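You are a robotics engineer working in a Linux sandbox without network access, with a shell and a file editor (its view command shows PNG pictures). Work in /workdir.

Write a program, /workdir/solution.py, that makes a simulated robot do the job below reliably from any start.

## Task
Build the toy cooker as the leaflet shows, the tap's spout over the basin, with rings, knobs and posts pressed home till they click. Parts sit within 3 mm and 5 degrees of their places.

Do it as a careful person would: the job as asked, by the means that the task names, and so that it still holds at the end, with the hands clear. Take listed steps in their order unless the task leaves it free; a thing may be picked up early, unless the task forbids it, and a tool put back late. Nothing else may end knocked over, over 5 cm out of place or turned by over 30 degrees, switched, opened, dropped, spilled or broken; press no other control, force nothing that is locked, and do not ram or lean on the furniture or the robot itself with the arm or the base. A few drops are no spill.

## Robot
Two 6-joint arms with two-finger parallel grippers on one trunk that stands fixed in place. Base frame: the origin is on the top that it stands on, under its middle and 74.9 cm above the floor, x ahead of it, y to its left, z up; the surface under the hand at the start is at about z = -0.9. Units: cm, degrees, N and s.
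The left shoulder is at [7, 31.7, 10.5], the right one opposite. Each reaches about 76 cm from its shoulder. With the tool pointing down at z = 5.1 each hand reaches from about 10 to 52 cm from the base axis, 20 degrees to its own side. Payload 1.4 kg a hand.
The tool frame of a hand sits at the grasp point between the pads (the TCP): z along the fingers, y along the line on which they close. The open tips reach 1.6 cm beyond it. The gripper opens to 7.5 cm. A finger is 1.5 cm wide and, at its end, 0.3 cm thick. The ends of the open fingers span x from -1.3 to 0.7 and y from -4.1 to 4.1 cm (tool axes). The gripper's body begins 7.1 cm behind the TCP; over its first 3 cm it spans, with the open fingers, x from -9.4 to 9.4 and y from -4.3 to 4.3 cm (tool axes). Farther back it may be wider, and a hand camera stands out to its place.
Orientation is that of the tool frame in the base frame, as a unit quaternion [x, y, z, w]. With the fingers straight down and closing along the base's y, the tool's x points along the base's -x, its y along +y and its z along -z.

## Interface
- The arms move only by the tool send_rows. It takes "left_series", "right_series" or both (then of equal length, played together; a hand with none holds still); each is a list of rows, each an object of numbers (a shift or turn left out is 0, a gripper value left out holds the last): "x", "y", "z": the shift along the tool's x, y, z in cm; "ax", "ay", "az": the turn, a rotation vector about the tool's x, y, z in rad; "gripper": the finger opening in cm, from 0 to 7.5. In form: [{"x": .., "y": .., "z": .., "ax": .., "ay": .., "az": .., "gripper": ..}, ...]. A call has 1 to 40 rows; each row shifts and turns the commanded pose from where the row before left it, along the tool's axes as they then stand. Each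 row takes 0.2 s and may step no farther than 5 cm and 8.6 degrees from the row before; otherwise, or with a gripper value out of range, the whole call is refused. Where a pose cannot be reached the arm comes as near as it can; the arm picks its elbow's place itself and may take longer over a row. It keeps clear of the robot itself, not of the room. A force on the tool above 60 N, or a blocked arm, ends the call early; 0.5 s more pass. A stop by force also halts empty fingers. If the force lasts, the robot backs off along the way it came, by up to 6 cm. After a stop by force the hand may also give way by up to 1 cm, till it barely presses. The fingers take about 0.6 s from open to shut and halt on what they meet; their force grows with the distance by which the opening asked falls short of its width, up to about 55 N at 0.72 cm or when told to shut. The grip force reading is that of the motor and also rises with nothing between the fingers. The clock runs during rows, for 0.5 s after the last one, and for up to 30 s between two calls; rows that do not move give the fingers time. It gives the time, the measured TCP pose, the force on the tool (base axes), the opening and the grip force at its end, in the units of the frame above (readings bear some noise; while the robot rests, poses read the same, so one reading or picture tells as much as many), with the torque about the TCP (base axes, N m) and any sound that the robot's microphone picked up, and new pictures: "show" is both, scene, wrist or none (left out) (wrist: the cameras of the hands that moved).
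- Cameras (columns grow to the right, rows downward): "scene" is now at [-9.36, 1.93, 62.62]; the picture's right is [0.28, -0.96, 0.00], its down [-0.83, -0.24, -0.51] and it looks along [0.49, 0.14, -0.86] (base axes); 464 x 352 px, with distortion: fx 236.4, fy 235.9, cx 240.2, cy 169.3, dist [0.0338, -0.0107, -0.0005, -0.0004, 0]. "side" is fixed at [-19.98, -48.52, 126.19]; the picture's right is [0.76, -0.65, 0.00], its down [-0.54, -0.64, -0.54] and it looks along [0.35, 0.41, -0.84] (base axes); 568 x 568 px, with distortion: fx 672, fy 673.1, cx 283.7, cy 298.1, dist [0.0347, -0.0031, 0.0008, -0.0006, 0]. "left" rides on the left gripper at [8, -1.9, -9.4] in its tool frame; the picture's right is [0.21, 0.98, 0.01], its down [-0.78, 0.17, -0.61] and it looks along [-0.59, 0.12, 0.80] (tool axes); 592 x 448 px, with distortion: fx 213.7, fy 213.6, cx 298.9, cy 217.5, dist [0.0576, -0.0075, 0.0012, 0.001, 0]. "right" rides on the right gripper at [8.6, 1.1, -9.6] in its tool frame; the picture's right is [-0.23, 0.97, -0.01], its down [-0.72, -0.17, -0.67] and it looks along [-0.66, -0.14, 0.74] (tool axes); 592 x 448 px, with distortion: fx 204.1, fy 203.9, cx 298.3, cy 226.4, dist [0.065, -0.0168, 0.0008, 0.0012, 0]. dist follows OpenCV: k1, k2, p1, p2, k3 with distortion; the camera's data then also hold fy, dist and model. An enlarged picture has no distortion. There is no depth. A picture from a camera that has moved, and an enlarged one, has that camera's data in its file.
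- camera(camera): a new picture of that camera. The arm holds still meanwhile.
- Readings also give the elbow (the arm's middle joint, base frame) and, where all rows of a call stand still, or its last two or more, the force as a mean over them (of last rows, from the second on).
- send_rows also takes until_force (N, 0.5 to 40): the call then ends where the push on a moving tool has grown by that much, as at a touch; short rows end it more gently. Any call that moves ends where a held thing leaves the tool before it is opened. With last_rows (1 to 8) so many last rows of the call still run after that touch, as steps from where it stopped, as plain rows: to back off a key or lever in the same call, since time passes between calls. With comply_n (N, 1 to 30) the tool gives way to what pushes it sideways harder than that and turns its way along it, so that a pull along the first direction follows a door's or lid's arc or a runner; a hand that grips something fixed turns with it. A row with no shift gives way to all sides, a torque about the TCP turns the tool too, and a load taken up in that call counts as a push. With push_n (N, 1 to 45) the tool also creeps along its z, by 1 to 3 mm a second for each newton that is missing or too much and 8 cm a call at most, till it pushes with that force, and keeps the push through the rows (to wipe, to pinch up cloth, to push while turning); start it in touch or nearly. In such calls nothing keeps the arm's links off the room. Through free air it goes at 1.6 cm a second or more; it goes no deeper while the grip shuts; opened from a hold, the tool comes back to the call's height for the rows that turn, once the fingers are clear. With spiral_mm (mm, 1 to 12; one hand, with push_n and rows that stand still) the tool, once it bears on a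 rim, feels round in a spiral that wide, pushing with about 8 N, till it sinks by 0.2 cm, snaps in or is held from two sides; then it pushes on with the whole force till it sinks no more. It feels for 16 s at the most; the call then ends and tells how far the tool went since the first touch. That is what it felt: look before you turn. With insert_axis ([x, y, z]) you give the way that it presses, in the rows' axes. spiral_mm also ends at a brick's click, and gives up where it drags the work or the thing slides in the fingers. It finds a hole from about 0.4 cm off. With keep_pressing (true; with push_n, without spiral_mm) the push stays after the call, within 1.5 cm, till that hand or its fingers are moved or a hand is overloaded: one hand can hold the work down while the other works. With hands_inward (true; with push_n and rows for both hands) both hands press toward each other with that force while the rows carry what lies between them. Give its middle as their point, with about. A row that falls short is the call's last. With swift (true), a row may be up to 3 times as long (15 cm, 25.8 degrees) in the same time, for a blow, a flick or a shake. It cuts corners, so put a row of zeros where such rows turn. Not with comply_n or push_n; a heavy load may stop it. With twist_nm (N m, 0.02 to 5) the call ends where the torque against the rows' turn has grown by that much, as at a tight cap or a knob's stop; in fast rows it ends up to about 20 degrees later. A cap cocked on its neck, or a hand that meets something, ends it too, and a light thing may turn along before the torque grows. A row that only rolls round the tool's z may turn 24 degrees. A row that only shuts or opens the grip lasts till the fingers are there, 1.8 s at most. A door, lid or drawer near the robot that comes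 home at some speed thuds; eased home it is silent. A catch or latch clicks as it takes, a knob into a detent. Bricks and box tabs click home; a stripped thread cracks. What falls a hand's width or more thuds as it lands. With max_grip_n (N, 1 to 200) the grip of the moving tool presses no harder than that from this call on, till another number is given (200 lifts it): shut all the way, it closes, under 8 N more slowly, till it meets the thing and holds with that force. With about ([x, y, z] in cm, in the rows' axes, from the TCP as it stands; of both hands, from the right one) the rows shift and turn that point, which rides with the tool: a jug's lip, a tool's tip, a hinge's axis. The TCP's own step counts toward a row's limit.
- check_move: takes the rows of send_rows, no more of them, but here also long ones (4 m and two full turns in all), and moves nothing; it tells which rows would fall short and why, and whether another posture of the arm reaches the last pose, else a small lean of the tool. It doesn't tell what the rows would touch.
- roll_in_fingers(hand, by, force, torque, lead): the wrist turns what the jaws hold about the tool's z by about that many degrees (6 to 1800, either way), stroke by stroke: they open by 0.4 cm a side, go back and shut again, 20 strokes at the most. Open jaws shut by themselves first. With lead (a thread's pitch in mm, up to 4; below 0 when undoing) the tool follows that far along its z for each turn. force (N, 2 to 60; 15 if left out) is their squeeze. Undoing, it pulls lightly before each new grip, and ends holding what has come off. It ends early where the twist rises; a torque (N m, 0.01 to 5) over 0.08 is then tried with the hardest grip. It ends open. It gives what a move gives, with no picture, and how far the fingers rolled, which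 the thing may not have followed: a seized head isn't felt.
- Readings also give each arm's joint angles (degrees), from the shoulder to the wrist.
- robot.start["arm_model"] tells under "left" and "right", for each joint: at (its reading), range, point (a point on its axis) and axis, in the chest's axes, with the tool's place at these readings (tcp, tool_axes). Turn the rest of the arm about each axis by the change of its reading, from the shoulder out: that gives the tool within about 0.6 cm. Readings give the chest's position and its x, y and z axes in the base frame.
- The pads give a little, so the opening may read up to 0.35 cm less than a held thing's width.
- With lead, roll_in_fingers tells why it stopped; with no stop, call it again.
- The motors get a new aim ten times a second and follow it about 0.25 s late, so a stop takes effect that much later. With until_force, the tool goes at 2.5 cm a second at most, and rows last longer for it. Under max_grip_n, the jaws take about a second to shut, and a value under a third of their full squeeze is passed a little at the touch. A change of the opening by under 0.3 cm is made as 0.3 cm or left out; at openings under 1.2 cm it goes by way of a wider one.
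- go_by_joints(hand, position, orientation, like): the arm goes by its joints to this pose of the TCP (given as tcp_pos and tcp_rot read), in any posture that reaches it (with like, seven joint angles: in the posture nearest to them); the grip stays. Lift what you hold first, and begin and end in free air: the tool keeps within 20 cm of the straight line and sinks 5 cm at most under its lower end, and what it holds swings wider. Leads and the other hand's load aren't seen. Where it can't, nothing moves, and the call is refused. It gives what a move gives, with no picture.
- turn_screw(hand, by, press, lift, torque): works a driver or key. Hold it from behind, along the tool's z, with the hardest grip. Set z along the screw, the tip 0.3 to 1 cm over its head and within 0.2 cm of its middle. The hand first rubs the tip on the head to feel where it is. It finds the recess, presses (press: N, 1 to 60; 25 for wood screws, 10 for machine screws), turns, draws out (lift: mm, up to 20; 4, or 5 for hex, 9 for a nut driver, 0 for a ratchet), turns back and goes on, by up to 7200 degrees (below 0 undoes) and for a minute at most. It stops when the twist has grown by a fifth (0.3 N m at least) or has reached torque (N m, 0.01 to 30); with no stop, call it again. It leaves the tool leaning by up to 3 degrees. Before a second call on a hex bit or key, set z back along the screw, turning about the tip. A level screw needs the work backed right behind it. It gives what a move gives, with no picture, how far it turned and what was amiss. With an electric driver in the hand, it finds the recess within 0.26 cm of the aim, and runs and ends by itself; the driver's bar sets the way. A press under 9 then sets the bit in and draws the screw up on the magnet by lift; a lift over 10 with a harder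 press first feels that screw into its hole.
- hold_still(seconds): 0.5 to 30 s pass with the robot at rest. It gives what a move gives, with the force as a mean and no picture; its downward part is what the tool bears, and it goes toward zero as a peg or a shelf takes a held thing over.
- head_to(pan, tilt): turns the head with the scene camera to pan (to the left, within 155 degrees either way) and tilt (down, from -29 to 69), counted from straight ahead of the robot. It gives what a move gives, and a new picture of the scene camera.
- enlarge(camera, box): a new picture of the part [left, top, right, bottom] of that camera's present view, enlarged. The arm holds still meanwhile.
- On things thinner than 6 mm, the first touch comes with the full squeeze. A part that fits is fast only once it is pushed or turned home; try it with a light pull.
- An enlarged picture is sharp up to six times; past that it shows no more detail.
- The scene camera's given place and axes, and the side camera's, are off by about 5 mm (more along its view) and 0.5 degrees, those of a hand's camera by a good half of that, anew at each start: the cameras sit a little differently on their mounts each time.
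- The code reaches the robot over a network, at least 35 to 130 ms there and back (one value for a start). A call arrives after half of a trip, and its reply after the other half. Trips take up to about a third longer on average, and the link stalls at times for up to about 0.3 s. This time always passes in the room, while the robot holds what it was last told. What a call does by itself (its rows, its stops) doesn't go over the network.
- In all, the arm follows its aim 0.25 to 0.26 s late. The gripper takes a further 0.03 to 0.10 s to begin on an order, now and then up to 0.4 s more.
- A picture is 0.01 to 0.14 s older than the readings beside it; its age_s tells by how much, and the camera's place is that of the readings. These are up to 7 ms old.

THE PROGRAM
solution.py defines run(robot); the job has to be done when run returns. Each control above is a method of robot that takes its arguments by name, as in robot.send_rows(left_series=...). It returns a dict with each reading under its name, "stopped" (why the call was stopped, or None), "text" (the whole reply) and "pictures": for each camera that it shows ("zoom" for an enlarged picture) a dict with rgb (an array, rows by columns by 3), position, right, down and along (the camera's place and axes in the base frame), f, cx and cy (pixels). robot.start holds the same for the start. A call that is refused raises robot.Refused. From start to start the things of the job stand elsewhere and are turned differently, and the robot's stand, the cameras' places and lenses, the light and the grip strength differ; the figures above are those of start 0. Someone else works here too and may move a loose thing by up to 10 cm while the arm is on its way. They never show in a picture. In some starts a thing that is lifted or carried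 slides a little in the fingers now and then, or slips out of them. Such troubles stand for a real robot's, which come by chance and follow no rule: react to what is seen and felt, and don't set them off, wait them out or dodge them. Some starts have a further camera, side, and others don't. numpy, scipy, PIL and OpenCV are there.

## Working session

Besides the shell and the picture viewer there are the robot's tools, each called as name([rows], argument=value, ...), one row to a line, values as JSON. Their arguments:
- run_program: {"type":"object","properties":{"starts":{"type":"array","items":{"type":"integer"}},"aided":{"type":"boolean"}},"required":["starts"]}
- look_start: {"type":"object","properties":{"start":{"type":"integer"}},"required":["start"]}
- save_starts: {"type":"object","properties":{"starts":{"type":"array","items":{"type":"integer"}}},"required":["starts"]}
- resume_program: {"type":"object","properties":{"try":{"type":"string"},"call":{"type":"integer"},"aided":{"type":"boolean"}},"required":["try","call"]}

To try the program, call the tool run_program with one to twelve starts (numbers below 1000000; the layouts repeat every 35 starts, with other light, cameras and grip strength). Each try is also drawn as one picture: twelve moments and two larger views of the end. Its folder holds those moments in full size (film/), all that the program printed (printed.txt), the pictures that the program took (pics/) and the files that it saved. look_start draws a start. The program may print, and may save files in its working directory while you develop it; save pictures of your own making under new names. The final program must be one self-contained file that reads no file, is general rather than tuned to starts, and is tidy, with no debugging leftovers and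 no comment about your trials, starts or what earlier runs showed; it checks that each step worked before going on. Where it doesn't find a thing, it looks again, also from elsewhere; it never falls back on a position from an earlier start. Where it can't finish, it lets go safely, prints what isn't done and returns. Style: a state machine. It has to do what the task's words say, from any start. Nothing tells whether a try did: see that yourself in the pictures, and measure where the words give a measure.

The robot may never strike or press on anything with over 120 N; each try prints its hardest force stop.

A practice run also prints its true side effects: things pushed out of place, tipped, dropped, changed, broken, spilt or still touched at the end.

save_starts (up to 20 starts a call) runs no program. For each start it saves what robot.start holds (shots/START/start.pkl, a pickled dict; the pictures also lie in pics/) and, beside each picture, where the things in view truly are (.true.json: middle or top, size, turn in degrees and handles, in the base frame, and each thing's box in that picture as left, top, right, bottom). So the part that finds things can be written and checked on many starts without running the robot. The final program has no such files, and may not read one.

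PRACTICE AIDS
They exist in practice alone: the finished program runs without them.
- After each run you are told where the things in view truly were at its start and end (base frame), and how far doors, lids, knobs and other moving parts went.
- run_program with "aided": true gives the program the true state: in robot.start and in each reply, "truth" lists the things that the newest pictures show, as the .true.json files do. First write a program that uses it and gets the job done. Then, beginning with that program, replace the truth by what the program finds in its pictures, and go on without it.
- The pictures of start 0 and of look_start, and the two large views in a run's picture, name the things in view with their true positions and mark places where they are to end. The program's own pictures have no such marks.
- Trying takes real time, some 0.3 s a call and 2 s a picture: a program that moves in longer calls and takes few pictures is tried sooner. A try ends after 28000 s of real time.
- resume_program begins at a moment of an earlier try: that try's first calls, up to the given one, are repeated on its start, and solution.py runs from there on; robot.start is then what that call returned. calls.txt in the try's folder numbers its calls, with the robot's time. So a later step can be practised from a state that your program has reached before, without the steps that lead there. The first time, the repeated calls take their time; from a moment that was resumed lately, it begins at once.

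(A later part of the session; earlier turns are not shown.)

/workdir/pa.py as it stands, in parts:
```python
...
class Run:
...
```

run_program(starts=[38,39,40,44,45,46,48,49,50,51], aided=true)

```text
start 38: the program ran to its end; ended at 1040 s after 767 calls; force stops 0; side effects: none; picture: runs/018_start38/film.png
truly, at the start (base frame, cm): toy cooker block middle [30.8, -3.1, 3.3], turned 3.0 degrees; toy sink basin middle [16.0, -48.4, 0.8], turned 16.0 degrees; toy tap middle [27.6, 17.2, 0.4], turned 1.0 degrees; tiled back board middle [45.1, 25.8, 5.3], turned 114.0 degrees; red toy plank middle [54.1, -43.4, 0.3], turned 146.0 degrees; toy hob ring middle [45.1, -21.0, 0.3], turned -19.0 degrees; toy hob ring middle [22.2, -39.2, 0.3], turned 148.0 degrees; red toy knob middle [35.5, -23.9, 0.5], turned -23.0 degrees; red toy knob middle [51.6, -19.2, 0.5], turned 157.0 degrees; blue toy knob middle [31.3, -34.6, 0.5], turned -85.0 degrees; grooved post middle [37.5, 31.6, 7.2], turned 114.0 degrees; grooved post middle [44.4, 16.2, 7.2], turned -71.0 degrees; parts rest middle [43.0, 24.8, 0.6], turned -66.0 degrees; ball of twine middle [58.6, 56.9, 3.3], turned -39.0 degrees; leaflet middle [67.9, 0.1, 12.3], turned -79.0 degrees; pencil case middle [73.1, -55.9, 2.5], turned -104.0 degrees
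truly, at the end (base frame, cm): toy cooker block middle [30.8, -3.1, 3.3], turned 3.0 degrees; toy sink basin middle [37.8, -3.4, 5.5], turned 124.0 degrees; toy tap middle [37.6, -0.2, 7.6], turned 3.0 degrees; tiled back board middle [30.4, 3.7, 11.2], turned -177.0 degrees; red toy plank middle [30.4, 3.7, 17.2], turned -177.0 degrees; toy hob ring middle [28.8, -2.9, 6.7], turned 14.0 degrees; toy hob ring middle [22.0, -3.3, 6.7], turned -119.0 degrees; red toy knob middle [29.1, -9.2, 7.0], turned 41.0 degrees; red toy knob middle [22.4, -9.6, 7.0], turned -170.0 degrees; blue toy knob middle [38.1, -8.7, 7.0], turned 22.0 degrees; grooved post middle [18.7, 3.1, 10.9], turned 3.0 degrees; grooved post middle [42.2, 4.4, 10.9], turned 3.0 degrees
take: the tap has moved
check: the board is not seen where it should be
choose: the board is out of reach
choose: the board is out of reach
choose: the board is out of reach
choose: the board is out of reach
choose: the board is out of reach
choose: the board is out of reach
choose: the board is out of reach
Not put in: board

start 39: the program ran to its end; ended at 438 s after 256 calls; force stops 0; side effects: none; picture: runs/018_start39/film.png
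truly, at the start (base frame, cm): toy cooker block middle [30.9, 18.7, 3.6], turned -84.0 degrees; toy sink basin middle [49.9, 4.7, 1.1], turned -120.0 degrees; toy tap middle [51.7, 34.1, 0.6], turned -34.0 degrees; tiled back board middle [35.4, 46.9, 5.6], turned 58.0 degrees; red toy plank middle [53.2, -21.5, 0.6], turned 3.0 degrees; toy hob ring middle [26.9, -12.5, 0.5], turned -28.0 degrees; toy hob ring middle [43.5, -2.7, 0.5], turned 92.0 degrees; red toy knob middle [8.1, -2.5, 0.8], turned 35.0 degrees; red toy knob middle [50.9, 24.0, 0.8], turned 31.0 degrees; blue toy knob middle [25.1, -18.4, 0.8], turned -171.0 degrees; grooved post middle [35.9, 56.6, 7.6], turned 58.0 degrees; grooved post middle [27.0, 42.1, 7.6], turned 58.0 degrees; parts rest middle [33.3, 48.2, 0.9], turned -122.0 degrees; leaflet middle [67.5, 16.6, 12.7], turned -98.0 degrees; pencil case middle [68.6, -38.7, 2.6], turned -95.0 degrees
truly, at the end (base frame, cm): toy cooker block middle [30.8, 15.3, 3.6], turned -39.0 degrees; toy sink basin middle [35.8, 10.4, 5.8], turned -160.0 degrees; toy tap middle [51.7, 34.1, 0.6], turned -34.0 degrees; tiled back board middle [35.4, 46.9, 5.6], turned 58.0 degrees; red toy plank middle [53.2, -21.5, 0.6], turned 3.0 degrees; toy hob ring middle [26.9, -12.5, 0.5], turned -28.0 degrees; toy hob ring middle [43.5, -2.7, 0.5], turned 92.0 degrees; red toy knob middle [8.1, -2.5, 0.8], turned 35.0 degrees; red toy knob middle [50.9, 24.0, 0.8], turned 31.0 degrees; blue toy knob middle [25.1, -18.4, 0.8], turned -171.0 degrees; grooved post middle [35.9, 56.6, 7.6], turned 58.0 degrees; grooved post middle [27.0, 42.1, 7.6], turned 58.0 degrees
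choose: the tap is out of reach
choose: the tap is out of reach
choose: the tap is out of reach
choose: the tap is out of reach
choose: the tap is out of reach
choose: the tap is out of reach
choose: the tap is out of reach
choose: the tap is out of reach
Not put in: tap, ring, ring, red knob, red knob, blue knob, post, post, board, plank

start 40: the program ran to its end; ended at 2468 s after 1615 calls; force stops 0; side effects: none; picture: runs/018_start40/film.png
truly, at the start (base frame, cm): toy cooker block middle [20.3, -5.2, 3.3], turned -89.0 degrees; toy sink basin middle [11.9, -42.9, 1.0], turned 26.0 degrees; toy tap middle [40.5, 11.3, 0.6], turned -128.0 degrees; tiled back board middle [32.9, 30.7, 5.2], turned 100.0 degrees; red toy plank middle [49.7, -39.2, 0.5], turned 79.0 degrees; toy hob ring middle [29.8, -34.3, 0.5], turned 163.0 degrees; toy hob ring middle [45.4, -6.4, 0.5], turned -173.0 degrees; red toy knob middle [24.5, -23.9, 0.7], turned 58.0 degrees; blue toy knob middle [39.4, -8.1, 0.7], turned 7.0 degrees; grooved post middle [27.4, 37.8, 7.0], turned 100.0 degrees; grooved post middle [30.0, 22.2, 7.0], turned 100.0 degrees; parts rest middle [30.7, 30.3, 0.8], turned -80.0 degrees; leaflet middle [61.7, 3.3, 13.8], turned -78.0 degrees; pencil case middle [68.6, -51.2, 3.0], turned -146.0 degrees; ball of twine middle [64.8, 58.5, 3.2], turned -24.0 degrees
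truly, at the end (base frame, cm): toy cooker block middle [20.0, -6.6, 3.3], turned -88.0 degrees; toy sink basin middle [17.6, -15.7, 7.0], turned 143.0 degrees; toy tap middle [18.7, -14.0, 6.6], turned -33.0 degrees; tiled back board middle [32.9, 30.7, 5.2], turned 100.0 degrees; red toy plank middle [49.7, -39.2, 0.5], turned 79.0 degrees; toy hob ring middle [20.0, 1.6, 6.5], turned -105.0 degrees; toy hob ring middle [20.2, -4.7, 6.5], turned -141.0 degrees; red toy knob middle [14.4, -4.9, 6.7], turned -134.0 degrees; red toy knob middle [14.2, 1.4, 6.7], turned 164.0 degrees; blue toy knob middle [14.7, -13.3, 6.7], turned -21.0 degrees; grooved post middle [26.0, 4.6, 10.4], turned 91.0 degrees; grooved post middle [30.0, 22.2, 7.0], turned 100.0 degrees
choose: the basin is not to be found
choose: the basin is not to be found
check: the tap does not sit right
place: the tap does not go in
check: the basin does not sit right
place: stopped in row 33 (right hand): the held thing left the tool; the commanded pose is now the measured
check: the tap is not seen where it should be
choose: the basin is not to be found
choose: the basin is not to be found
choose: the basin is not to be found
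choose: the basin is not to be found
choose: the basin is not to be found
Not put in: basin, tap, post, board, plank

start 44: the program ran to its end; ended at 1672 s after 1138 calls; force stops 0; side effects: none; picture: runs/018_start44/film.png
truly, at the start (base frame, cm): toy cooker block middle [30.2, 18.5, 3.0], turned -101.0 degrees; toy sink basin middle [30.7, -3.2, 0.5], turned -131.0 degrees; toy tap middle [41.0, 38.6, 0.1], turned 154.0 degrees; tiled back board middle [30.6, 52.0, 4.9], turned 87.0 degrees; red toy plank middle [38.2, -16.1, 0.1], turned 96.0 degrees; toy hob ring middle [8.0, -7.9, 0.0], turned 59.0 degrees; toy hob ring middle [21.6, -10.0, 0.0], turned -177.0 degrees; red toy knob middle [10.8, 6.1, 0.3], turned 168.0 degrees; red toy knob middle [16.8, -30.7, 0.3], turned -46.0 degrees; blue toy knob middle [17.0, 3.6, 0.3], turned -42.0 degrees; grooved post middle [26.6, 60.4, 6.7], turned 87.0 degrees; grooved post middle [25.8, 44.1, 6.7], turned 87.0 degrees; pencil case middle [58.1, -36.4, 2.4], turned -111.0 degrees; parts rest middle [28.3, 52.1, 0.4], turned -93.0 degrees; leaflet middle [61.9, 7.5, 12.7], turned -95.0 degrees
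truly, at the end (base frame, cm): toy cooker block middle [29.9, 18.7, 3.0], turned -41.0 degrees; toy sink basin middle [34.6, 13.9, 5.1], turned -111.0 degrees; toy tap middle [36.6, 16.3, 7.1], turned -41.0 degrees; tiled back board middle [34.2, 23.8, 10.5], turned -41.0 degrees; red toy plank middle [29.6, 32.8, 11.2], turned -153.0 degrees; toy hob ring middle [23.7, 24.4, 6.3], turned 139.0 degrees; toy hob ring middle [28.6, 20.2, 6.3], turned -128.0 degrees; red toy knob middle [19.8, 19.9, 6.5], turned 173.0 degrees; red toy knob middle [24.7, 15.6, 6.5], turned 169.0 degrees; blue toy knob middle [31.3, 10.0, 6.5], turned -84.0 degrees; grooved post middle [42.8, 16.4, 10.3], turned -40.0 degrees; grooved post middle [25.6, 31.1, 10.3], turned 139.0 degrees
check: the plank is not seen where it should be
take: the plank is not where it was
choose: the plank is not to be found
choose: the plank is not to be found
choose: the plank is out of reach
choose: the plank is not to be found
choose: the plank is not to be found
choose: the plank is not to be found
Not put in: plank

start 45: the program ran to its end; ended at 1150 s after 763 calls; force stops 0; side effects: none; picture: runs/018_start45/film.png
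truly, at the start (base frame, cm): toy cooker block middle [35.4, 11.5, 3.3], turned -26.0 degrees; toy sink basin middle [38.9, -6.7, 0.6], turned 175.0 degrees; toy tap middle [26.0, 38.5, 0.1], turned 62.0 degrees; tiled back board middle [54.7, 36.6, 5.3], turned -107.0 degrees; red toy plank middle [44.5, -20.3, 0.0], turned -97.0 degrees; toy hob ring middle [30.2, -22.3, 0.0], turned 87.0 degrees; toy hob ring middle [6.4, -13.7, 0.0], turned 98.0 degrees; red toy knob middle [53.5, -15.7, 0.3], turned -34.0 degrees; red toy knob middle [22.0, -25.2, 0.3], turned 179.0 degrees; blue toy knob middle [13.6, -24.6, 0.3], turned 9.0 degrees; grooved post middle [52.6, 46.6, 7.4], turned -107.0 degrees; grooved post middle [47.5, 29.4, 7.4], turned -107.0 degrees; parts rest middle [52.3, 37.4, 0.4], turned -107.0 degrees; pencil case middle [61.2, -49.9, 2.1], turned -113.0 degrees; leaflet middle [65.6, 8.4, 12.0], turned -104.0 degrees
truly, at the end (base frame, cm): toy cooker block middle [35.4, 11.5, 3.3], turned -26.0 degrees; toy sink basin middle [41.7, 7.7, 5.5], turned 44.0 degrees; toy tap middle [43.2, 10.7, 7.8], turned -27.0 degrees; tiled back board middle [38.6, 18.1, 11.6], turned 154.0 degrees; red toy plank middle [38.6, 18.1, 18.0], turned 154.0 degrees; toy hob ring middle [27.2, 15.9, 6.9], turned 136.0 degrees; toy hob ring middle [33.6, 12.8, 6.9], turned 177.0 degrees; red toy knob middle [30.7, 6.8, 7.1], turned -29.0 degrees; red toy knob middle [24.3, 10.0, 7.1], turned -102.0 degrees; blue toy knob middle [39.3, 2.6, 7.1], turned -62.0 degrees; grooved post middle [49.8, 12.6, 11.3], turned 154.0 degrees; grooved post middle [27.4, 23.6, 11.3], turned 154.0 degrees
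take: the blue knob is not where it was
The cooker is built.

start 46: the program ran to its end; ended at 480 s after 269 calls; force stops 0; side effects: none; picture: runs/018_start46/film.png
truly, at the start (base frame, cm): toy cooker block middle [29.1, 19.7, 3.3], turned -169.0 degrees; toy sink basin middle [25.5, -32.5, 0.6], turned -17.0 degrees; toy tap middle [23.2, 63.4, 0.1], turned -54.0 degrees; tiled back board middle [23.3, 44.4, 5.3], turned 102.0 degrees; red toy plank middle [23.5, -9.9, 0.1], turned 98.0 degrees; toy hob ring middle [36.4, -12.1, 0.0], turned 57.0 degrees; toy hob ring middle [43.6, -26.7, 0.0], turned -14.0 degrees; red toy knob middle [6.3, -7.6, 0.3], turned -172.0 degrees; red toy knob middle [17.4, -18.6, 0.3], turned -8.0 degrees; blue toy knob middle [42.1, -0.6, 0.3], turned 160.0 degrees; grooved post middle [16.9, 52.1, 7.3], turned 102.0 degrees; grooved post middle [20.4, 34.8, 7.3], turned 102.0 degrees; leaflet middle [57.2, 17.2, 12.1], turned -81.0 degrees; parts rest middle [20.9, 43.9, 0.4], turned -78.0 degrees; pencil case middle [67.6, -37.9, 2.5], turned -126.0 degrees
truly, at the end (base frame, cm): toy cooker block middle [29.1, 19.7, 3.3], turned -169.0 degrees; toy sink basin middle [21.9, 18.9, 5.5], turned 99.0 degrees; toy tap middle [23.2, 63.4, 0.1], turned -54.0 degrees; tiled back board middle [23.3, 44.4, 5.3], turned 102.0 degrees; red toy plank middle [23.5, -9.9, 0.1], turned 98.0 degrees; toy hob ring middle [36.4, -12.1, 0.0], turned 57.0 degrees; toy hob ring middle [43.6, -26.7, 0.0], turned -14.0 degrees; red toy knob middle [6.3, -7.6, 0.3], turned -172.0 degrees; red toy knob middle [17.4, -18.6, 0.3], turned -8.0 degrees; blue toy knob middle [42.1, -0.6, 0.3], turned 160.0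 degrees; grooved post middle [16.9, 52.1, 7.3], turned 102.0 degrees; grooved post middle [20.4, 34.8, 7.3], turned 102.0 degrees
choose: the tap is out of reach
choose: the tap is out of reach
choose: the tap is out of reach
choose: the tap is out of reach
choose: the tap is out of reach
choose: the tap is out of reach
choose: the tap is out of reach
choose: the tap is out of reach
Not put in: tap, ring, ring, red knob, red knob, blue knob, post, post, board, plank

start 48: the program ran to its end; ended at 1175 s after 825 calls; force stops 0; side effects: none; picture: runs/018_start48/film.png
truly, at the start (base frame, cm): toy cooker block middle [26.0, 7.8, 3.0], turned 24.0 degrees; toy sink basin middle [11.4, -17.2, 0.4], turned -126.0 degrees; toy tap middle [28.8, 38.5, -0.1], turned 12.0 degrees; tiled back board middle [47.6, 34.5, 4.9], turned 82.0 degrees; red toy plank middle [42.8, -26.8, -0.1], turned -105.0 degrees; toy hob ring middle [49.2, -31.5, -0.2], turned -99.0 degrees; toy hob ring middle [27.9, -33.0, -0.2], turned -144.0 degrees; red toy knob middle [28.9, -22.9, 0.1], turned 105.0 degrees; red toy knob middle [37.4, -23.4, 0.1], turned 3.0 degrees; blue toy knob middle [26.6, -15.8, 0.1], turned 88.0 degrees; grooved post middle [44.2, 43.7, 6.9], turned 82.0 degrees; grooved post middle [41.8, 26.6, 6.9], turned 82.0 degrees; parts rest middle [45.2, 34.8, 0.2], turned -98.0 degrees; leaflet middle [65.8, -6.0, 12.7], turned -93.0 degrees; pencil case middle [65.0, -57.6, 1.9], turned -71.0 degrees
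truly, at the end (base frame, cm): toy cooker block middle [25.3, 7.6, 3.0], turned 96.0 degrees; toy sink basin middle [25.1, 14.6, 5.1], turned -45.0 degrees; toy tap middle [22.0, 14.3, 7.3], turned 97.0 degrees; tiled back board middle [18.4, 6.8, 10.9], turned -84.0 degrees; red toy plank middle [18.4, 6.8, 17.1], turned -84.0 degrees; toy hob ring middle [25.3, 5.5, 6.4], turned -47.0 degrees; toy hob ring middle [26.0, -1.3, 6.4], turned -78.0 degrees; red toy knob middle [31.6, 6.2, 6.7], turned 111.0 degrees; red toy knob middle [32.3, -0.6, 6.7], turned 39.0 degrees; blue toy knob middle [30.6, 15.3, 6.7], turned 139.0 degrees; grooved post middle [19.7, -5.1, 10.6], turned -83.0 degrees; grooved post middle [17.1, 18.6, 10.6], turned 95.0 degrees
The cooker is built.

start 49: the program ran to its end; ended at 351 s after 194 calls; force stops 0; side effects: none; picture: runs/018_start49/film.png
truly, at the start (base frame, cm): toy cooker block middle [29.8, 12.3, 3.6], turned 28.0 degrees; toy sink basin middle [35.8, -30.2, 1.1], turned 127.0 degrees; toy tap middle [15.6, 35.0, 0.7], turned 37.0 degrees; tiled back board middle [37.4, 42.1, 5.5], turned 107.0 degrees; red toy plank middle [44.7, -21.8, 0.7], turned 6.0 degrees; toy hob ring middle [13.5, -10.3, 0.6], turned 129.0 degrees; toy hob ring middle [36.6, -8.2, 0.6], turned -24.0 degrees; red toy knob middle [48.1, -5.3, 0.8], turned 132.0 degrees; red toy knob middle [16.7, -28.7, 0.8], turned 69.0 degrees; blue toy knob middle [19.1, -19.1, 0.8], turned -121.0 degrees; grooved post middle [30.6, 48.5, 7.3], turned -76.0 degrees; grooved post middle [35.4, 32.9, 7.3], turned 107.0 degrees; parts rest middle [35.0, 41.3, 0.9], turned -73.0 degrees; leaflet middle [64.6, 15.3, 12.9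], turned -80.0 degrees; pencil case middle [67.2, -33.4, 3.0], turned -34.0 degrees
truly, at the end (base frame, cm): toy cooker block middle [29.8, 12.3, 3.6], turned 28.0 degrees; toy sink basin middle [36.0, 15.0, 5.6], turned 157.0 degrees; toy tap middle [15.6, 35.0, 0.7], turned 37.0 degrees; tiled back board middle [37.4, 42.1, 5.5], turned 107.0 degrees; red toy plank middle [44.7, -21.8, 0.7], turned 6.0 degrees; toy hob ring middle [13.5, -10.3, 0.6], turned 129.0 degrees; toy hob ring middle [36.6, -8.2, 0.6], turned -24.0 degrees; red toy knob middle [48.1, -5.3, 0.8], turned 132.0 degrees; red toy knob middle [16.7, -28.7, 0.8], turned 69.0 degrees; blue toy knob middle [19.1, -19.1, 0.8], turned -121.0 degrees; grooved post middle [30.6, 48.5, 7.3], turned -76.0 degrees; grooved post middle [35.4, 32.9, 7.3], turned 107.0 degrees
choose: the tap is out of reach
choose: the tap is out of reach
choose: the tap is out of reach
choose: the tap is out of reach
choose: the tap is out of reach
choose: the tap is out of reach
choose: the tap is out of reach
choose: the tap is out of reach
Not put in: tap, ring, ring, red knob, red knob, blue knob, post, post, board, plank

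start 50: the program ran to its end; ended at 705 s after 407 calls; force stops 0; side effects: none; picture: runs/018_start50/film.png
truly, at the start (base frame, cm): toy cooker block middle [30.4, 15.6, 3.2], turned -96.0 degrees; toy sink basin middle [14.6, -9.6, 0.7], turned 85.0 degrees; toy tap middle [13.0, 44.7, 0.2], turned -5.0 degrees; tiled back board middle [45.8, 51.9, 5.2], turned 91.0 degrees; red toy plank middle [41.8, -12.2, 0.2], turned -93.0 degrees; toy hob ring middle [9.8, 4.8, 0.1], turned -96.0 degrees; toy hob ring middle [25.7, -33.4, 0.1], turned 76.0 degrees; red toy knob middle [41.6, -28.7, 0.4], turned 96.0 degrees; red toy knob middle [33.8, -6.2, 0.4], turned -63.0 degrees; blue toy knob middle [58.5, -15.7, 0.4], turned -144.0 degrees; grooved post middle [41.0, 60.4, 7.1], turned 91.0 degrees; grooved post middle [41.3, 43.3, 7.1], turned 92.0 degrees; parts rest middle [43.4, 51.9, 0.5], turned -89.0 degrees; pencil case middle [63.0, -33.7, 2.2], turned -54.0 degrees; leaflet middle [66.8, 17.1, 12.9], turned -102.0 degrees
truly, at the end (base frame, cm): toy cooker block middle [30.6, 15.7, 3.2], turned -52.0 degrees; toy sink basin middle [34.5, 9.8, 5.4], turned 79.0 degrees; toy tap middle [22.1, 1.4, 0.2], turned -62.0 degrees; tiled back board middle [45.8, 51.9, 5.2], turned 91.0 degrees; red toy plank middle [20.9, 56.8, 0.2], turned 79.0 degrees; toy hob ring middle [9.8, 4.8, 0.1], turned -96.0 degrees; toy hob ring middle [25.7, -33.4, 0.1], turned 76.0 degrees; red toy knob middle [41.6, -28.7, 0.4], turned 96.0 degrees; red toy knob middle [33.8, -6.2, 0.4], turned -63.0 degrees; blue toy knob middle [58.5, -15.7, 0.4], turned -144.0 degrees; grooved post middle [41.0, 60.4, 7.1], turned 91.0 degrees; grooved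 post middle [41.3, 43.3, 7.1], turned 92.0 degrees
take: the tap is not where it was
take: the tap is not where it was
take: the tap is not where it was
choose: the tap is out of reach
choose: the tap is out of reach
choose: the tap is out of reach
choose: the tap is out of reach
choose: the tap is out of reach
Not put in: tap, ring, ring, red knob, red knob, blue knob, post, post, board, plank

start 51: the program ran to its end; ended at 1305 s after 886 calls; force stops 0; side effects: none; picture: runs/018_start51/film.png
truly, at the start (base frame, cm): toy cooker block middle [30.9, 11.8, 3.6], turned -2.0 degrees; toy sink basin middle [23.2, -15.9, 1.0], turned 134.0 degrees; toy tap middle [58.8, 28.2, 0.6], turned -49.0 degrees; tiled back board middle [41.4, 39.4, 5.5], turned 58.0 degrees; red toy plank middle [32.4, -39.5, 0.5], turned -106.0 degrees; toy hob ring middle [13.8, -8.3, 0.5], turned 37.0 degrees; toy hob ring middle [35.7, -6.4, 0.5], turned 163.0 degrees; red toy knob middle [46.3, -22.7, 0.7], turned -85.0 degrees; red toy knob middle [25.7, -29.5, 0.7], turned -165.0 degrees; blue toy knob middle [32.9, -21.2, 0.7], turned -107.0 degrees; grooved post middle [42.1, 49.1, 7.5], turned 58.0 degrees; grooved post middle [32.9, 34.6, 7.5], turned 60.0 degrees; parts rest middle [39.4, 40.7, 0.8], turned -122.0 degrees; leaflet middle [55.0, 0.1, 12.0], turned -107.0 degrees; pencil case middle [57.2, -59.5, 2.8], turned -92.0 degrees
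truly, at the end (base frame, cm): toy cooker block middle [30.9, 11.8, 3.6], turned -2.0 degrees; toy sink basin middle [37.9, 11.1, 5.7], turned 179.0 degrees; toy tap middle [38.0, 14.2, 7.9], turned -2.0 degrees; tiled back board middle [41.4, 39.4, 5.5], turned 58.0 degrees; red toy plank middle [32.4, -39.5, 0.5], turned -106.0 degrees; toy hob ring middle [22.0, 12.4, 7.0], turned 81.0 degrees; toy hob ring middle [28.9, 12.2, 7.0], turned -109.0 degrees; red toy knob middle [28.7, 5.9, 7.3], turned -102.0 degrees; red toy knob middle [21.9, 6.0, 7.3], turned -91.0 degrees; blue toy knob middle [37.8, 5.6, 7.3], turned -64.0 degrees; grooved post middle [41.9, 49.1, 7.5], turned 58.0 degrees; grooved post middle [32.9, 34.6, 7.5], turned 58.0 degrees
take: stopped in row 4 (left hand): the held thing left the tool; the commanded pose is now the measured o
take: the post sticks in the rest
take: the post sticks in the rest
take: the post sticks in the rest
take: the post sticks in the rest
take: the post sticks in the rest
take: the post sticks in the rest
take: the post sticks in the rest
take: the post sticks in the rest
Not put in: post, post, board, plank
```

```bash
cd /workdir && cp -r src src_018 && for s in 39 46 49 50; do echo == $s; grep -n -i "tap\|STAND" runs/018_start$s/notes.txt | grep -v "out of reach" | cut -c1-170 | head -24; done; grep -n "def make_tap" -A48 src/b_parts.py
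```

```text
== 39
53:[81 30]   look tap [51.58 33.67] 0.74
54:[81 30] FOUND tap [51.59 34.03] 0.74 [-1.    0.   -0.05]
57:[81 47] STAND [ 0. -4.] 45 3.3901525527545746 0 ['basin']
71:[108 49] STAND [ 0. -4.] 45 0.39015255275457456 0 []
== 46
57:[99 35]   look tap [42.34 68.41] 0.00
58:[100 36]   look tap [46.43 76.58] 0.66
59:[100 36] FOUND tap [46.77 77.81] 0.66 [ 0.   -1.   -0.05]
136:[232 96] confirm tap 0.65
146:[237 96] confirm tap 0.65
156:[242 97] confirm tap 0.67
166:[247 97] confirm tap 0.63
177:[253 98] confirm tap 0.64
187:[258 99] confirm tap 0.66
197:[263 99] confirm tap 0.65
207:[268 100] confirm tap 0.67
== 49
53:[79 28]   look tap [35.41 75.66] 0.00
54:[80 28]   look tap [36.41 78.67] 0.00
55:[82 28]   look tap [-15.79  73.65] 0.05
56:[84 29]   look tap [-12.78  37.51] 0.09
58:[87 31]   look tap [-9.77 77.67] 0.01
59:[88 32]   look tap [ 4.29 79.68] 0.06
60:[89 32]   look tap [65.53 62.61] 0.12
61:[90 33]   look tap [68.54 60.6 ] 0.09
62:[93 34]   look tap [-18.8   69.64] 0.00
63:[94 35]   look tap [-11.77  37.51] 0.17
64:[95 36]   look tap [-12.78  40.53] 0.01
65:[96 36]   look tap [-17.8   64.62] 0.00
66:[99 38]   look tap [13.32 80.68] 0.08
67:[100 38]   look tap [34.4  83.69] 0.05
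68:[101 39]   look tap [44.44 85.7 ] 0.14
69:[102 40]   look tap [47.46 86.7 ] 0.15
70:[105 42]   look tap [71.55 40.53] 0.12
71:[106 43]   look tap [24.37 46.55] 0.38
72:[107 44]   look tap [22.36 52.57] 0.00
73:[108 44]   look tap [66.53 36.51] 0.26
74:[114 46]   look tap [43.44 84.7 ] 0.56
75:[114 46] FOUND tap [43.47 87.16] 0.56 [-1.    0.   -0.05]
== 50
53:[80 27]   look tap [33.37 75.26] 0.00
54:[82 28]   look tap [73.91 73.24] 0.20
55:[84 28]   look tap [ 30.33 -51.42] 0.07
56:[85 29]   look tap [33.37 78.3 ] 0.00
58:[88 30]   look tap [23.24 85.4 ] 0.05
59:[89 31]   look tap [ 1.96 76.28] 0.00
60:[90 31]   look tap [ 2.97 73.24] 0.00
61:[91 32]   look tap [17.16 87.42] 0.07
62:[94 33]   look tap [66.82 84.38] 0.26
63:[95 34]   look tap [63.78 83.37] 0.22
64:[96 35]   look tap [69.86 83.37] 0.14
65:[97 35]   look tap [67.83 69.18] 0.35
66:[100 37]   look tap [ 2.97 44.86] 0.05
67:[101 38]   look tap [-0.07 44.86] 0.05
68:[102 39]   look tap [24.25 30.67] 0.22
69:[103 39]   look tap [ 5.   42.83] 0.09
70:[106 41]   look tap [72.9  69.18] 0.19
71:[107 42]   look tap [67.83 69.18] 0.26
72:[108 43]   look tap [76.95 69.18] 0.17
73:[109 43]   look tap [52.63 63.1 ] 0.00
74:[112 44]   look tap [41.48  8.37] 0.00
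75:[113 44]   look tap [42.49 20.54] 0.05
76:[114 45]   look tap [42.49 17.49] 0.00
77:[115 45]   look tap [41.48 13.44] 0.02
216:def make_tap(scale):
217-    """The origin lies under the collar, and the spout points along -y."""
218-    d, kind = TAP, Kind("tap", "metal", scale, 1, TAP["sunk"], 0.7)
219-    kind.cuboid(CHAMFER - d["sunk"], 0, d["tenon"], d["tenon"], 0.2)
220-    kind.rectangle(0, 0, -d["sunk"], *[d["tenon"] - 2 * CHAMFER] * 2, 0.2)
221-    kind.cuboid(0, d["neck"], d["collar"], d["collar"], 0.35)
222-    kind.cylinder(d["neck"], d["high"], d["column"], 14)
223-    kind.circle(0, 0, d["high"], d["column"] - 0.05, 14)
224-    bend = [(0, d["bend"] * (1 - np.sin(a)) - d["out"], d["arm"] - d["bend"] * (1 - np.cos(a)))
225-            for a in np.arange(0, 91, 30) * DEG]
226-    pipe = [(0, -d["column"], d["arm"]), *bend, (0, -d["out"], d["nozzle"])]
227-    for a, b, count in zip(pipe, pipe[1:], (8, 1, 1, 1, 3)):
228-        kind.tube(a, b, d["pipe"], count)
229-    kind.circle(0, -d["out"], d["nozzle"], d["pipe"], 8)
230-    kind.bulk(0, -d["out"] / 2, d["arm"] - 0.3, d["arm"] + 0.3, 0.55, d["out"] - 0.3)
231-    kind.bulk(0, -d["out"], d["nozzle"], d["arm"] - 0.3, 2 * d["pipe"], 2 * d["pipe"], 8)
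232-    span, sides = d["column"] + d["out"] + d["pipe"], (turn(Y, 93 * DEG), turn(Y, -93 * DEG))
233-    for lie, flip in itertools.product(sides, (0, 180)):
234-        downhill = lie[2, 0] * (1 if flip else -1)
235-
236-        def add(point, swing, tilt, width, cost, skew=None):
237-            beyond = (0.75 * scale - 0.25 - 0.7 * abs(np.sin(tilt * DEG))) / np.cos(tilt * DEG)
238-            kind.grasp(point, swing + flip, tilt, beyond, width, cost, lie, skew)
239-
240-        for tilt in (0, 15, -15) + ((28, 36, 41, 45, 48, -28) if downhill < 0 else (-22, -27, -31, -33, -35, 30, 42)):
241-            add((0, d["column"] - span / 2, 3.1 if tilt < -20 else 2.8), 0, tilt, span, 1.0)
242-        for tilt in (0, 20, 38, -20):
243-            add((0, 0, -0.7), 0, tilt, 0.6 * d["tenon"] + 0.4 * d["collar"], 2.0, turn(Z, 20 * DEG))
244-            add((0, 0, 1.8), 0, tilt, 2 * d["column"], 2.0, turn(Z, 20 * DEG))
245-            add((0, 0.2 - d["out"], 3.55), 90, tilt, d["arm"] + d["pipe"] - d["nozzle"], 2.5, turn(Z, 20 * DEG))
246-    for swing, tilt in grid((90, -90), (0, 12, 24, 36, 46, 52, 58, 75, 93, 110, -12, -24, -36, -45, -60, -93, -110)):
247-        kind.grasp((0, 0, 3.2), swing, tilt, 0.8 if abs(tilt) < 50 else 0.3, 2 * d["column"], min((tilt / 30) ** 2, 3))
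248-    return kind.finish(*sides, turn(X, 52 * DEG), turn(X, -93 * DEG))
249-
250-
251-def make_post(scale):
252-    d, kind = POST, Kind("post", "wood", scale, 2, POST["sunk"], clicks=True)
253-    kind.cuboid(CHAMFER, d["shoulder"], d["long"], d["wide"], 0.35)
254-    kind.rectangle(0, 0, 0, d["long"] - 2 * CHAMFER, d["wide"] - 2 * CHAMFER, 0.5)
255-    for x, y in grid((-d["long"] / 2, d["long"] / 2), (-d["groove"] / 2, d["groove"] / 2)):
256-        kind.line((x, y, d["sunk"]), (x, y, d["shoulder"]), 20)
257-        kind.line((x, y, d["sunk"]), (x, 0, d["sunk"]), 3)
258-    kind.cylinder(d["shoulder"], d["high"] - CHAMFER, d["pin"], 3)
259-    kind.circle(0, 0, d["high"], d["pin"] - CHAMFER, 10)
260-    for swing, tilt, z in grid((0, 90), (0, 10, 20, 30, 40, 48, 56, 66, 74, 82, -20, -35, -45), (11.3, 9.3, 7)):
261-        kind.grasp((0, 0, z), swing, tilt, 1.3 if abs(tilt) < 42 else 0.4, d["long"] if swing else d["wide"],
262-                   (tilt / 35) ** 2 + swing / 120 + (0.4 if z > 11 else 0))
263-    return kind.finish(turn(X, np.pi / 2), ON_ITS_SIDE)
264-
```

```bash
cd /workdir && sed -n 1,175p src/b_parts.py
```

```text
# ---------------------------------------------------------------- the parts

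CHAMFER, CLICK_FORCE = 0.15, 48                         # the hardest push for a click, in N
BLOCK = dict(long=27.0, wide=17.0, high=6.5, body=6.1, basin=2.44, tap=1.2, post_long=2.46, post_wide=1.86)
BASIN = dict(high=2.6, rim=2.8, inner=2.15, body=2.39, sunk=1.8, foot=0.28)
TAP = dict(tenon=1.14, sunk=1.6, collar=1.7, neck=0.72, column=0.66, high=4.8, arm=3.99, out=3.3, pipe=0.43,
           nozzle=2.62, bend=0.62)
RING = dict(high=1.5, radius=2.7, first=0.645, pitch=0.342, fillet=0.07)
KNOB = dict(high=2.0, radius=1.4, dot=0.5, fillet=0.46)
POST = dict(long=2.4, wide=1.8, shoulder=12.7, high=14.3, pin=0.5, groove=0.665, sunk=2.2)
BOARD = dict(long=22.1, thick=0.6, high=10.4, bevel=0.07)
PLANK = dict(long=27.0, wide=4.0, high=1.6, hole=0.62)
REST = dict(long=25.0, wide=9.0, high=2.2, floor=0.6, post_x=8.5, post_y=-2.2, board_y=2.4, play=0.24)
LEAFLET = dict(long=42.0, deep=19.3, high=26.5)

# The leaflet's steps in their order: the kind of part, and its place from the middle of the block's top.
STEPS = (("basin", (7.0, -0.6, -BASIN["sunk"])),
         ("tap", (7.0, 4.0, 0)),
         ("ring", (-8.8, 0.3, 0)), ("ring", (-2.0, 0.3, 0)),
         ("red knob", (-8.8, -6.0, 0)), ("red knob", (-2.0, -6.0, 0)), ("blue knob", (7.0, -6.0, 0)),
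         ("post", (-11.8, 6.9, -POST["sunk"])), ("post", (11.8, 6.9, -POST["sunk"])),
         ("board", (0, 6.9, 0)),
         ("plank", (0, 6.9, POST["shoulder"] - POST["sunk"])))


class Kind:
    """What all parts of one kind share: the outline that cameras see, the bulk, and the ways to hold them.

    The methods take the lengths of the nominal toy and store them multiplied by its scale.
    """

    def __init__(self, name, colour, scale, folds=1, entry=0.0, drop=0.0, clicks=False, squeeze=200):
        self.name, self.colour, self.scale, self.clicks = name, colour, scale, clicks
        self.entry = entry * scale                      # how far the part goes in from the first touch
        self.drop = drop * scale                        # how far above its seat it may be let go
        self.squeeze = squeeze                          # the hardest grip that it gets, in N
        self.round = folds > 4
        self.contrast = 0.7 if colour == "metal" else 1  # a part that mirrors the table shows less of its outline
        self.twins = turn(Z, np.arange(folds) * 2 * np.pi / folds)
        self.marks, self.tubes, self.boxes, self.solids = [], [], [], []
        self.grasps, self.settles, self.widths, self.costs, self.lies = [], [], [], [], []
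        self.skirt = np.zeros((0, 3))                   # points beside a large thing that do not have its colour

    def line(self, a, b, count):
        a, b = np.array(a) * self.scale, np.array(b) * self.scale
        self.marks += [(a + (b - a) * (i + 1) / (count + 1), unit(b - a)) for i in range(count)]

    def rectangle(self, x, y, z, long, wide, step):
        for k in (-0.5, 0.5):
            self.line((x - long / 2, y + k * wide, z), (x + long / 2, y + k * wide, z), int(long / step))
            self.line((x + k * long, y - wide / 2, z), (x + k * long, y + wide / 2, z), int(wide / step))

    def circle(self, x, y, z, radius, count):
        for a in np.arange(count) * 2 * np.pi / count:
            c, s = np.cos(a), np.sin(a)
            self.marks.append((np.array([x + radius * c, y + radius * s, z]) * self.scale, np.array([-s, c, 0])))

    def tube(self, a, b, radius, count):
        self.tubes.append((np.array(a) * self.scale, np.array(b) * self.scale, radius * self.scale, count))

    def bulk(self, x, y, low, high, long, wide, sides=4):
        """An upright prism, with that many sides, that hides things and must not be run into."""
        middle, half = np.array([[x, y, (low + high) / 2], [long / 2, wide / 2, (high - low) / 2]]) * self.scale
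        self.boxes.append((middle, half))
        self.solids.append(prism(middle, half, sides))

    def cuboid(self, low, high, long, wide, step):
        self.bulk(0, 0, low, high, long, wide)
        for z in (low, high):
            self.rectangle(0, 0, z, long, wide, step)
        for x, y in grid((-long / 2, long / 2), (-wide / 2, wide / 2)):
            self.line((x, y, low), (x, y, high), int((high - low) / step))

    def cylinder(self, low, high, radius, count):
        self.bulk(0, 0, low, high, 2 * radius, 2 * radius, 12)
        self.tube((0, 0, low), (0, 0, high), radius, count)

    def grasp(self, point, swing, tilt, beyond, width, cost, lie=np.eye(4), skew=None):
        """A grasp from above whose fingertips reach that far beyond the point, tilted about the closing line.

        The hand may also come askew by that turn either way; the pads then set the part square as they close.
        """
        skews = [np.eye(4)] if skew is None else [np.eye(4), skew, inverse(skew)]
        self.settles += [len(self.grasps)] * len(skews)
        for askew, more in zip(skews, (0, 2.5, 2.5)):
            self.grasps.append(shift(*np.array(point) * self.scale) @ inverse(lie) @ turn(Z, swing * DEG) @ askew
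                               @ turn(Y, -tilt * DEG) @ POINTING_DOWN @ shift(z=beyond - FINGER_TIP))
            self.widths.append(width * self.scale)
            self.costs.append(cost + more)

    def finish(self, *lies):
        """Takes the turns in which the part can lie on a table, the usual one first."""
        self.points, self.directions = (np.array(v) for v in zip(*self.marks))
        self.grasps, self.widths, self.costs = np.array(self.grasps), np.array(self.widths), np.array(self.costs)
        self.corners = np.vstack([middle + half * CUBE for middle, half in self.boxes])
        self.middle = (self.corners.min(0) + self.corners.max(0)) / 2
        self.radius = length(self.corners - self.middle).max()
        for lie in lies:
            lowest = carry(lie, self.outline(self.middle + 99 * lie[0, :3])[0] - self.middle)[:, 2].min()
            self.lies.append(shift(z=-lowest) @ lie @ shift(*-self.middle))
        balls = []
        for middle, half in self.boxes:
            r = np.clip(half.min(), 0.6, 1.4)
            spans = [np.linspace(-h, h, int(np.ceil(h / r * 0.8)) + 1) for h in np.maximum(half - 0.8 * r, 0)]
            balls += [(*(middle + p), r) for p in grid(*spans)]
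        self.balls = np.array(balls)
        low, high = self.corners.min(0), self.corners.max(0)
        cloud = low + (high - low) * (np.arange(1500)[:, None] * (0.8192, 0.6710, 0.5497) % 1)
        self.skin = cloud[hidden(cloud, cloud + 1e-3, self.solids, 0.08)][:60]      # points that lie within the part
        return self

    def outline(self, eye):
        """The points and directions of the edges, with the flanks of round bodies as seen from that point."""
        points, directions = [self.points], [self.directions]
        for a, b, radius, count in self.tubes:
            axis = unit(b - a)
            toward = eye - a - axis * ((eye - a) @ axis)
            near = radius / max(length(toward), radius)
            along = a + np.outer(np.arange(1, count + 1) / (count + 1), b - a) + radius * near * unit(toward)
            aside = radius * np.sqrt(1 - near ** 2) * np.cross(axis, unit(toward))
            points += [along + aside, along - aside]
            directions.append(np.tile(axis, (2 * count, 1)))
        return np.vstack(points), np.vstack(directions)

    def nearest_twin(self, pose, to):
        """Of the poses in which the part looks the same as in this one, the nearest to another."""
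        if self.round:
            between = inverse(pose) @ to
            return pose @ turn(Z, np.arctan2(between[1, 0] - between[0, 1], between[0, 0] + between[1, 1]))
        twins = pose @ self.twins
        return twins[gap(twins, to)[1].argmin()]


def prism(middle, half, sides=4):
    """The planes (normal and offset, negative inside) of an upright prism."""
    angles = np.arange(sides) * 2 * np.pi / sides
    normals = np.vstack([np.c_[np.cos(angles), np.sin(angles), 0 * angles], [[0, 0, 1], [0, 0, -1]]])
    reach = length(normals * half) * np.where(normals[:, 2] == 0, 1 if sides == 4 else np.cos(np.pi / sides), 1)
    return np.c_[normals, -reach - normals @ middle]


UPRIGHT, ON_ITS_SIDE, UPSIDE_DOWN = np.eye(4), turn(Y, np.pi / 2), turn(Y, np.pi)


def make_block(scale):
    d, kind = BLOCK, Kind("block", "wood", scale)
    kind.cuboid(-d["body"], 0, d["long"], d["wide"], 0.8)
    kind.circle(0, 0, -d["high"], 1, 4)                 # where its feet meet the table
    for name, (x, y, _) in STEPS:
        if name == "basin":
            kind.circle(x, y, 0, d["basin"], 32)
        elif name == "tap":
            kind.rectangle(x, y, 0, d["tap"], d["tap"], 0.29)
        elif name == "post":
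            kind.rectangle(x, y, 0, d["post_long"], d["post_wide"], 0.35)
        elif name == "ring" or "knob" in name:
            radius, high = (0.7, 0.95) if name == "ring" else (0.5, 1.25)
            kind.circle(x, y, high, radius - CHAMFER, 8)
            kind.tube((x, y, 0), (x, y, high - CHAMFER), radius, 3)
            kind.bulk(x, y, 0, high - CHAMFER, 2 * radius, 2 * radius, 8)
    x, y, _ = STEPS[0][1]
    for toward, wall, cost in ((0, d["long"] / 2 - x, 0), (-90, d["wide"] / 2 + y, 1.5)):
        width = wall - 0.8 * d["basin"]                 # one finger in the basin's hole, the other outside
        for swing, tilt in grid((toward + 90, toward - 90), (0, 12, 24, 36, -12)):
            tips = np.array([x, y, -1.5]) + carry(turn(Z, toward * DEG), np.array([[wall - width / 2, 0, 0]]))[0]
            tips += (0.022 * tilt - 0.6) * turn(Z, swing * DEG)[:3, 0]
            kind.grasp(tips, swing, tilt, 0, width, cost + (tilt / 25) ** 2)
    return kind.finish(UPRIGHT)


def add_round_grasps(kind, low, high, radius):
    for tilt in (0, 8, 16, 24, 32, 40, 46, -10, -20, -30, -36):
        tip = low + (0.3 + 0.7 * abs(np.sin(tilt * DEG))) / kind.scale
```

```bash
cd /workdir && ls runs/018_start46/pics | sed -n 1,200p | tr '\n' ' ' | cut -c1-200; echo; grep -n "SURVEY\|EXPLORE\|FOUND" runs/018_start46/notes.txt | head -14; grep -n "SURVEY\|EXPLORE\|FOUND tap" runs/018_start49/notes.txt | head -5;  grep -n "SURVEY\|EXPLORE\|FOUND tap\|TROUBLE\|CHOSE" runs/018_start50/notes.txt | head -40; cat mm
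```

```text
000_left.json 000_left.png 000_right.json 000_right.png 000_scene.json 000_scene.png 000_side.json 000_side.png 013_scene.json 013_scene.png 014_scene.json 014_scene.png 015_scene.json 015_scene.png 0

37:[73 23] == SURVEY
40:[85 25] FOUND plank [23.03 -9.99] 0.61 [0. 0. 1.]
46:[92 29] FOUND basin [ 25.11 -32.36] 0.82 [0. 0. 1.]
48:[93 29] FOUND ring [ 35.88 -11.89] 0.74 [0. 0. 1.]
50:[94 29] FOUND ring [ 43.19 -26.36] 0.78 [0. 0. 1.]
52:[95 30] FOUND red knob [ 16.97 -18.5 ] 0.60 [0. 0. 1.]
54:[96 31] FOUND red knob [ 5.8  -7.58] 0.56 [0. 0. 1.]
56:[97 32] FOUND blue knob [41.53 -0.36] 0.63 [0. 0. 1.]
59:[100 36] FOUND tap [46.77 77.81] 0.66 [ 0.   -1.   -0.05]
60:[100 36] == EXPLORE
101:[175 62] FOUND rest [20.05 43.76] 0.53 [0. 0. 1.]
133:[225 95] == SURVEY
143:[233 96] == SURVEY
153:[238 96] == SURVEY
35:[64 20] == SURVEY
57:[84 29] == EXPLORE
75:[114 46] FOUND tap [43.47 87.16] 0.56 [-1.    0.   -0.05]
105:[159 98] == SURVEY
114:[166 98] == SURVEY
35:[65 19] == SURVEY
57:[85 29] == EXPLORE
83:[124 49] FOUND tap [13.13 44.64] 0.71 [-1.    0.   -0.05]
93:[149 66] == SURVEY
124:[195 72] == SURVEY
134:[211 77] FOUND tap [14.44 44.78] 0.46 [ 1.   -0.   -0.05]
138:[211 80] CHOSE basin 1.0 left 0 home tilt 0
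165:[257 83] == SURVEY
176:[275 87] FOUND tap [12.88 41.96] 0.63 [ 1.   -0.   -0.05]
181:[277 90] CHOSE tap 14.0 left 100 table tilt 93
185:[280 90] TROUBLE the tap is not where it was
187:[286 90] == SURVEY
193:[298 93] FOUND tap [12.81 42.03] 0.64 [ 1.   -0.   -0.05]
198:[299 96] CHOSE tap 15.6 left 109 table tilt 73
205:[320 96] == SURVEY
219:[336 101] CHOSE tap 8.8 left 98 socket tilt 45
223:[339 101] TROUBLE the tap is not where it was
225:[345 101] == SURVEY
232:[357 104] FOUND tap [19.8   0.06] 0.55 [ 1.    0.   -0.05]
237:[358 107] CHOSE tap 10.9 left 98 socket tilt 45
241:[361 108] TROUBLE the tap is not where it was
243:[367 108] == SURVEY
250:[379 111] FOUND tap [21.02  0.82] 0.61 [ 0.   -1.   -0.05]
255:[380 114] TROUBLE the tap is out of reach
257:[380 114] == SURVEY
266:[386 116] TROUBLE the tap is out of reach
268:[386 116] == SURVEY
278:[393 120] TROUBLE the tap is out of reach
280:[393 120] == SURVEY
290:[400 122] TROUBLE the tap is out of reach
292:[400 122] == SURVEY
302:[407 125] TROUBLE the tap is out of reach
#!/usr/bin/env python3
"""mm cols width files...: montage into v/a.png, each fitted into width x 0.76 width"""
import sys,cv2; sys.path.insert(0,'/workdir')
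from mont import mont
c,w=int(sys.argv[1]),int(sys.argv[2]); fs=sys.argv[3:]; I=[cv2.imread(f) for f in fs]
I=[cv2.resize(i,None,fx=k,fy=k,interpolation=cv2.INTER_AREA if k<1 else cv2.INTER_CUBIC) for i in I for k in [min(w/i.shape[1],.76*w/i.shape[0])]]
mont(I,c,'/workdir/v/a.png',[f.replace('pics/','').replace('ov/','')[:-4][-20:] for f in fs])
```

```bash
cd /workdir && ./py <<'E'
from pa import *
for s,c in ((46,73),(49,64),(50,65),(39,60)):
    R=Run('018_start%d'%s)
    print(s,[(i,R.L[i][1].get('pan')) for i in range(c-3,c+12) if R.L[i][0]=='head_to'])
E
cd runs; ../mm 3 560 018_start46/pics/076_scene.png 018_start46/pics/100*.png 018_start49/pics/067_scene.png 018_start49/pics/114*.png 018_start50/pics/068_scene.png 018_start50/pics/124*.png
```

```text
46 [(70, -15.712716929249972), (72, 24.216205058557545), (74, 5.0), (75, 50.0), (76, -50.0), (77, 12.938056317186456), (79, -29.659109235995103), (81, 52.72973207994469), (83, 3.764034864905718)]
49 [(61, -24.976568099187936), (63, 15.02507269329105), (65, 5.0), (66, 50.0), (67, -50.0), (68, 10.619655276155134), (74, -19.349288288741654)]
50 [(62, -21.455824533232004), (64, 18.520084725157485), (66, 5.0), (67, 50.0), (68, -50.0), (69, 11.712472311087513), (73, -16.796743946819742)]
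39 [(61, 61.743782567253604), (63, -18.258242087763183), (65, 21.756947505170263), (67, 5.0), (68, 50.0), (69, -50.0), (70, 10.124671655397822)][ WARN:0@0.006] global loadsave.cpp:275 findDecoder imread_('018_start46/pics/076_scene.png'): can't open/read file: check file path/integrity
[ WARN:0@0.010] global loadsave.cpp:275 findDecoder imread_('018_start49/pics/067_scene.png'): can't open/read file: check file path/integrity
[ WARN:0@0.017] global loadsave.cpp:275 findDecoder imread_('018_start50/pics/068_scene.png'): can't open/read file: check file path/integrity
Traceback (most recent call last):
  File "/workdir/runs/../mm", line 6, in <module>
    I=[cv2.resize(i,None,fx=k,fy=k,interpolation=cv2.INTER_AREA if k<1 else cv2.INTER_CUBIC) for i in I for k in [min(w/i.shape[1],.76*w/i.shape[0])]]
                                                                                                                        ^^^^^^^
AttributeError: 'NoneType' object has no attribute 'shape'
```

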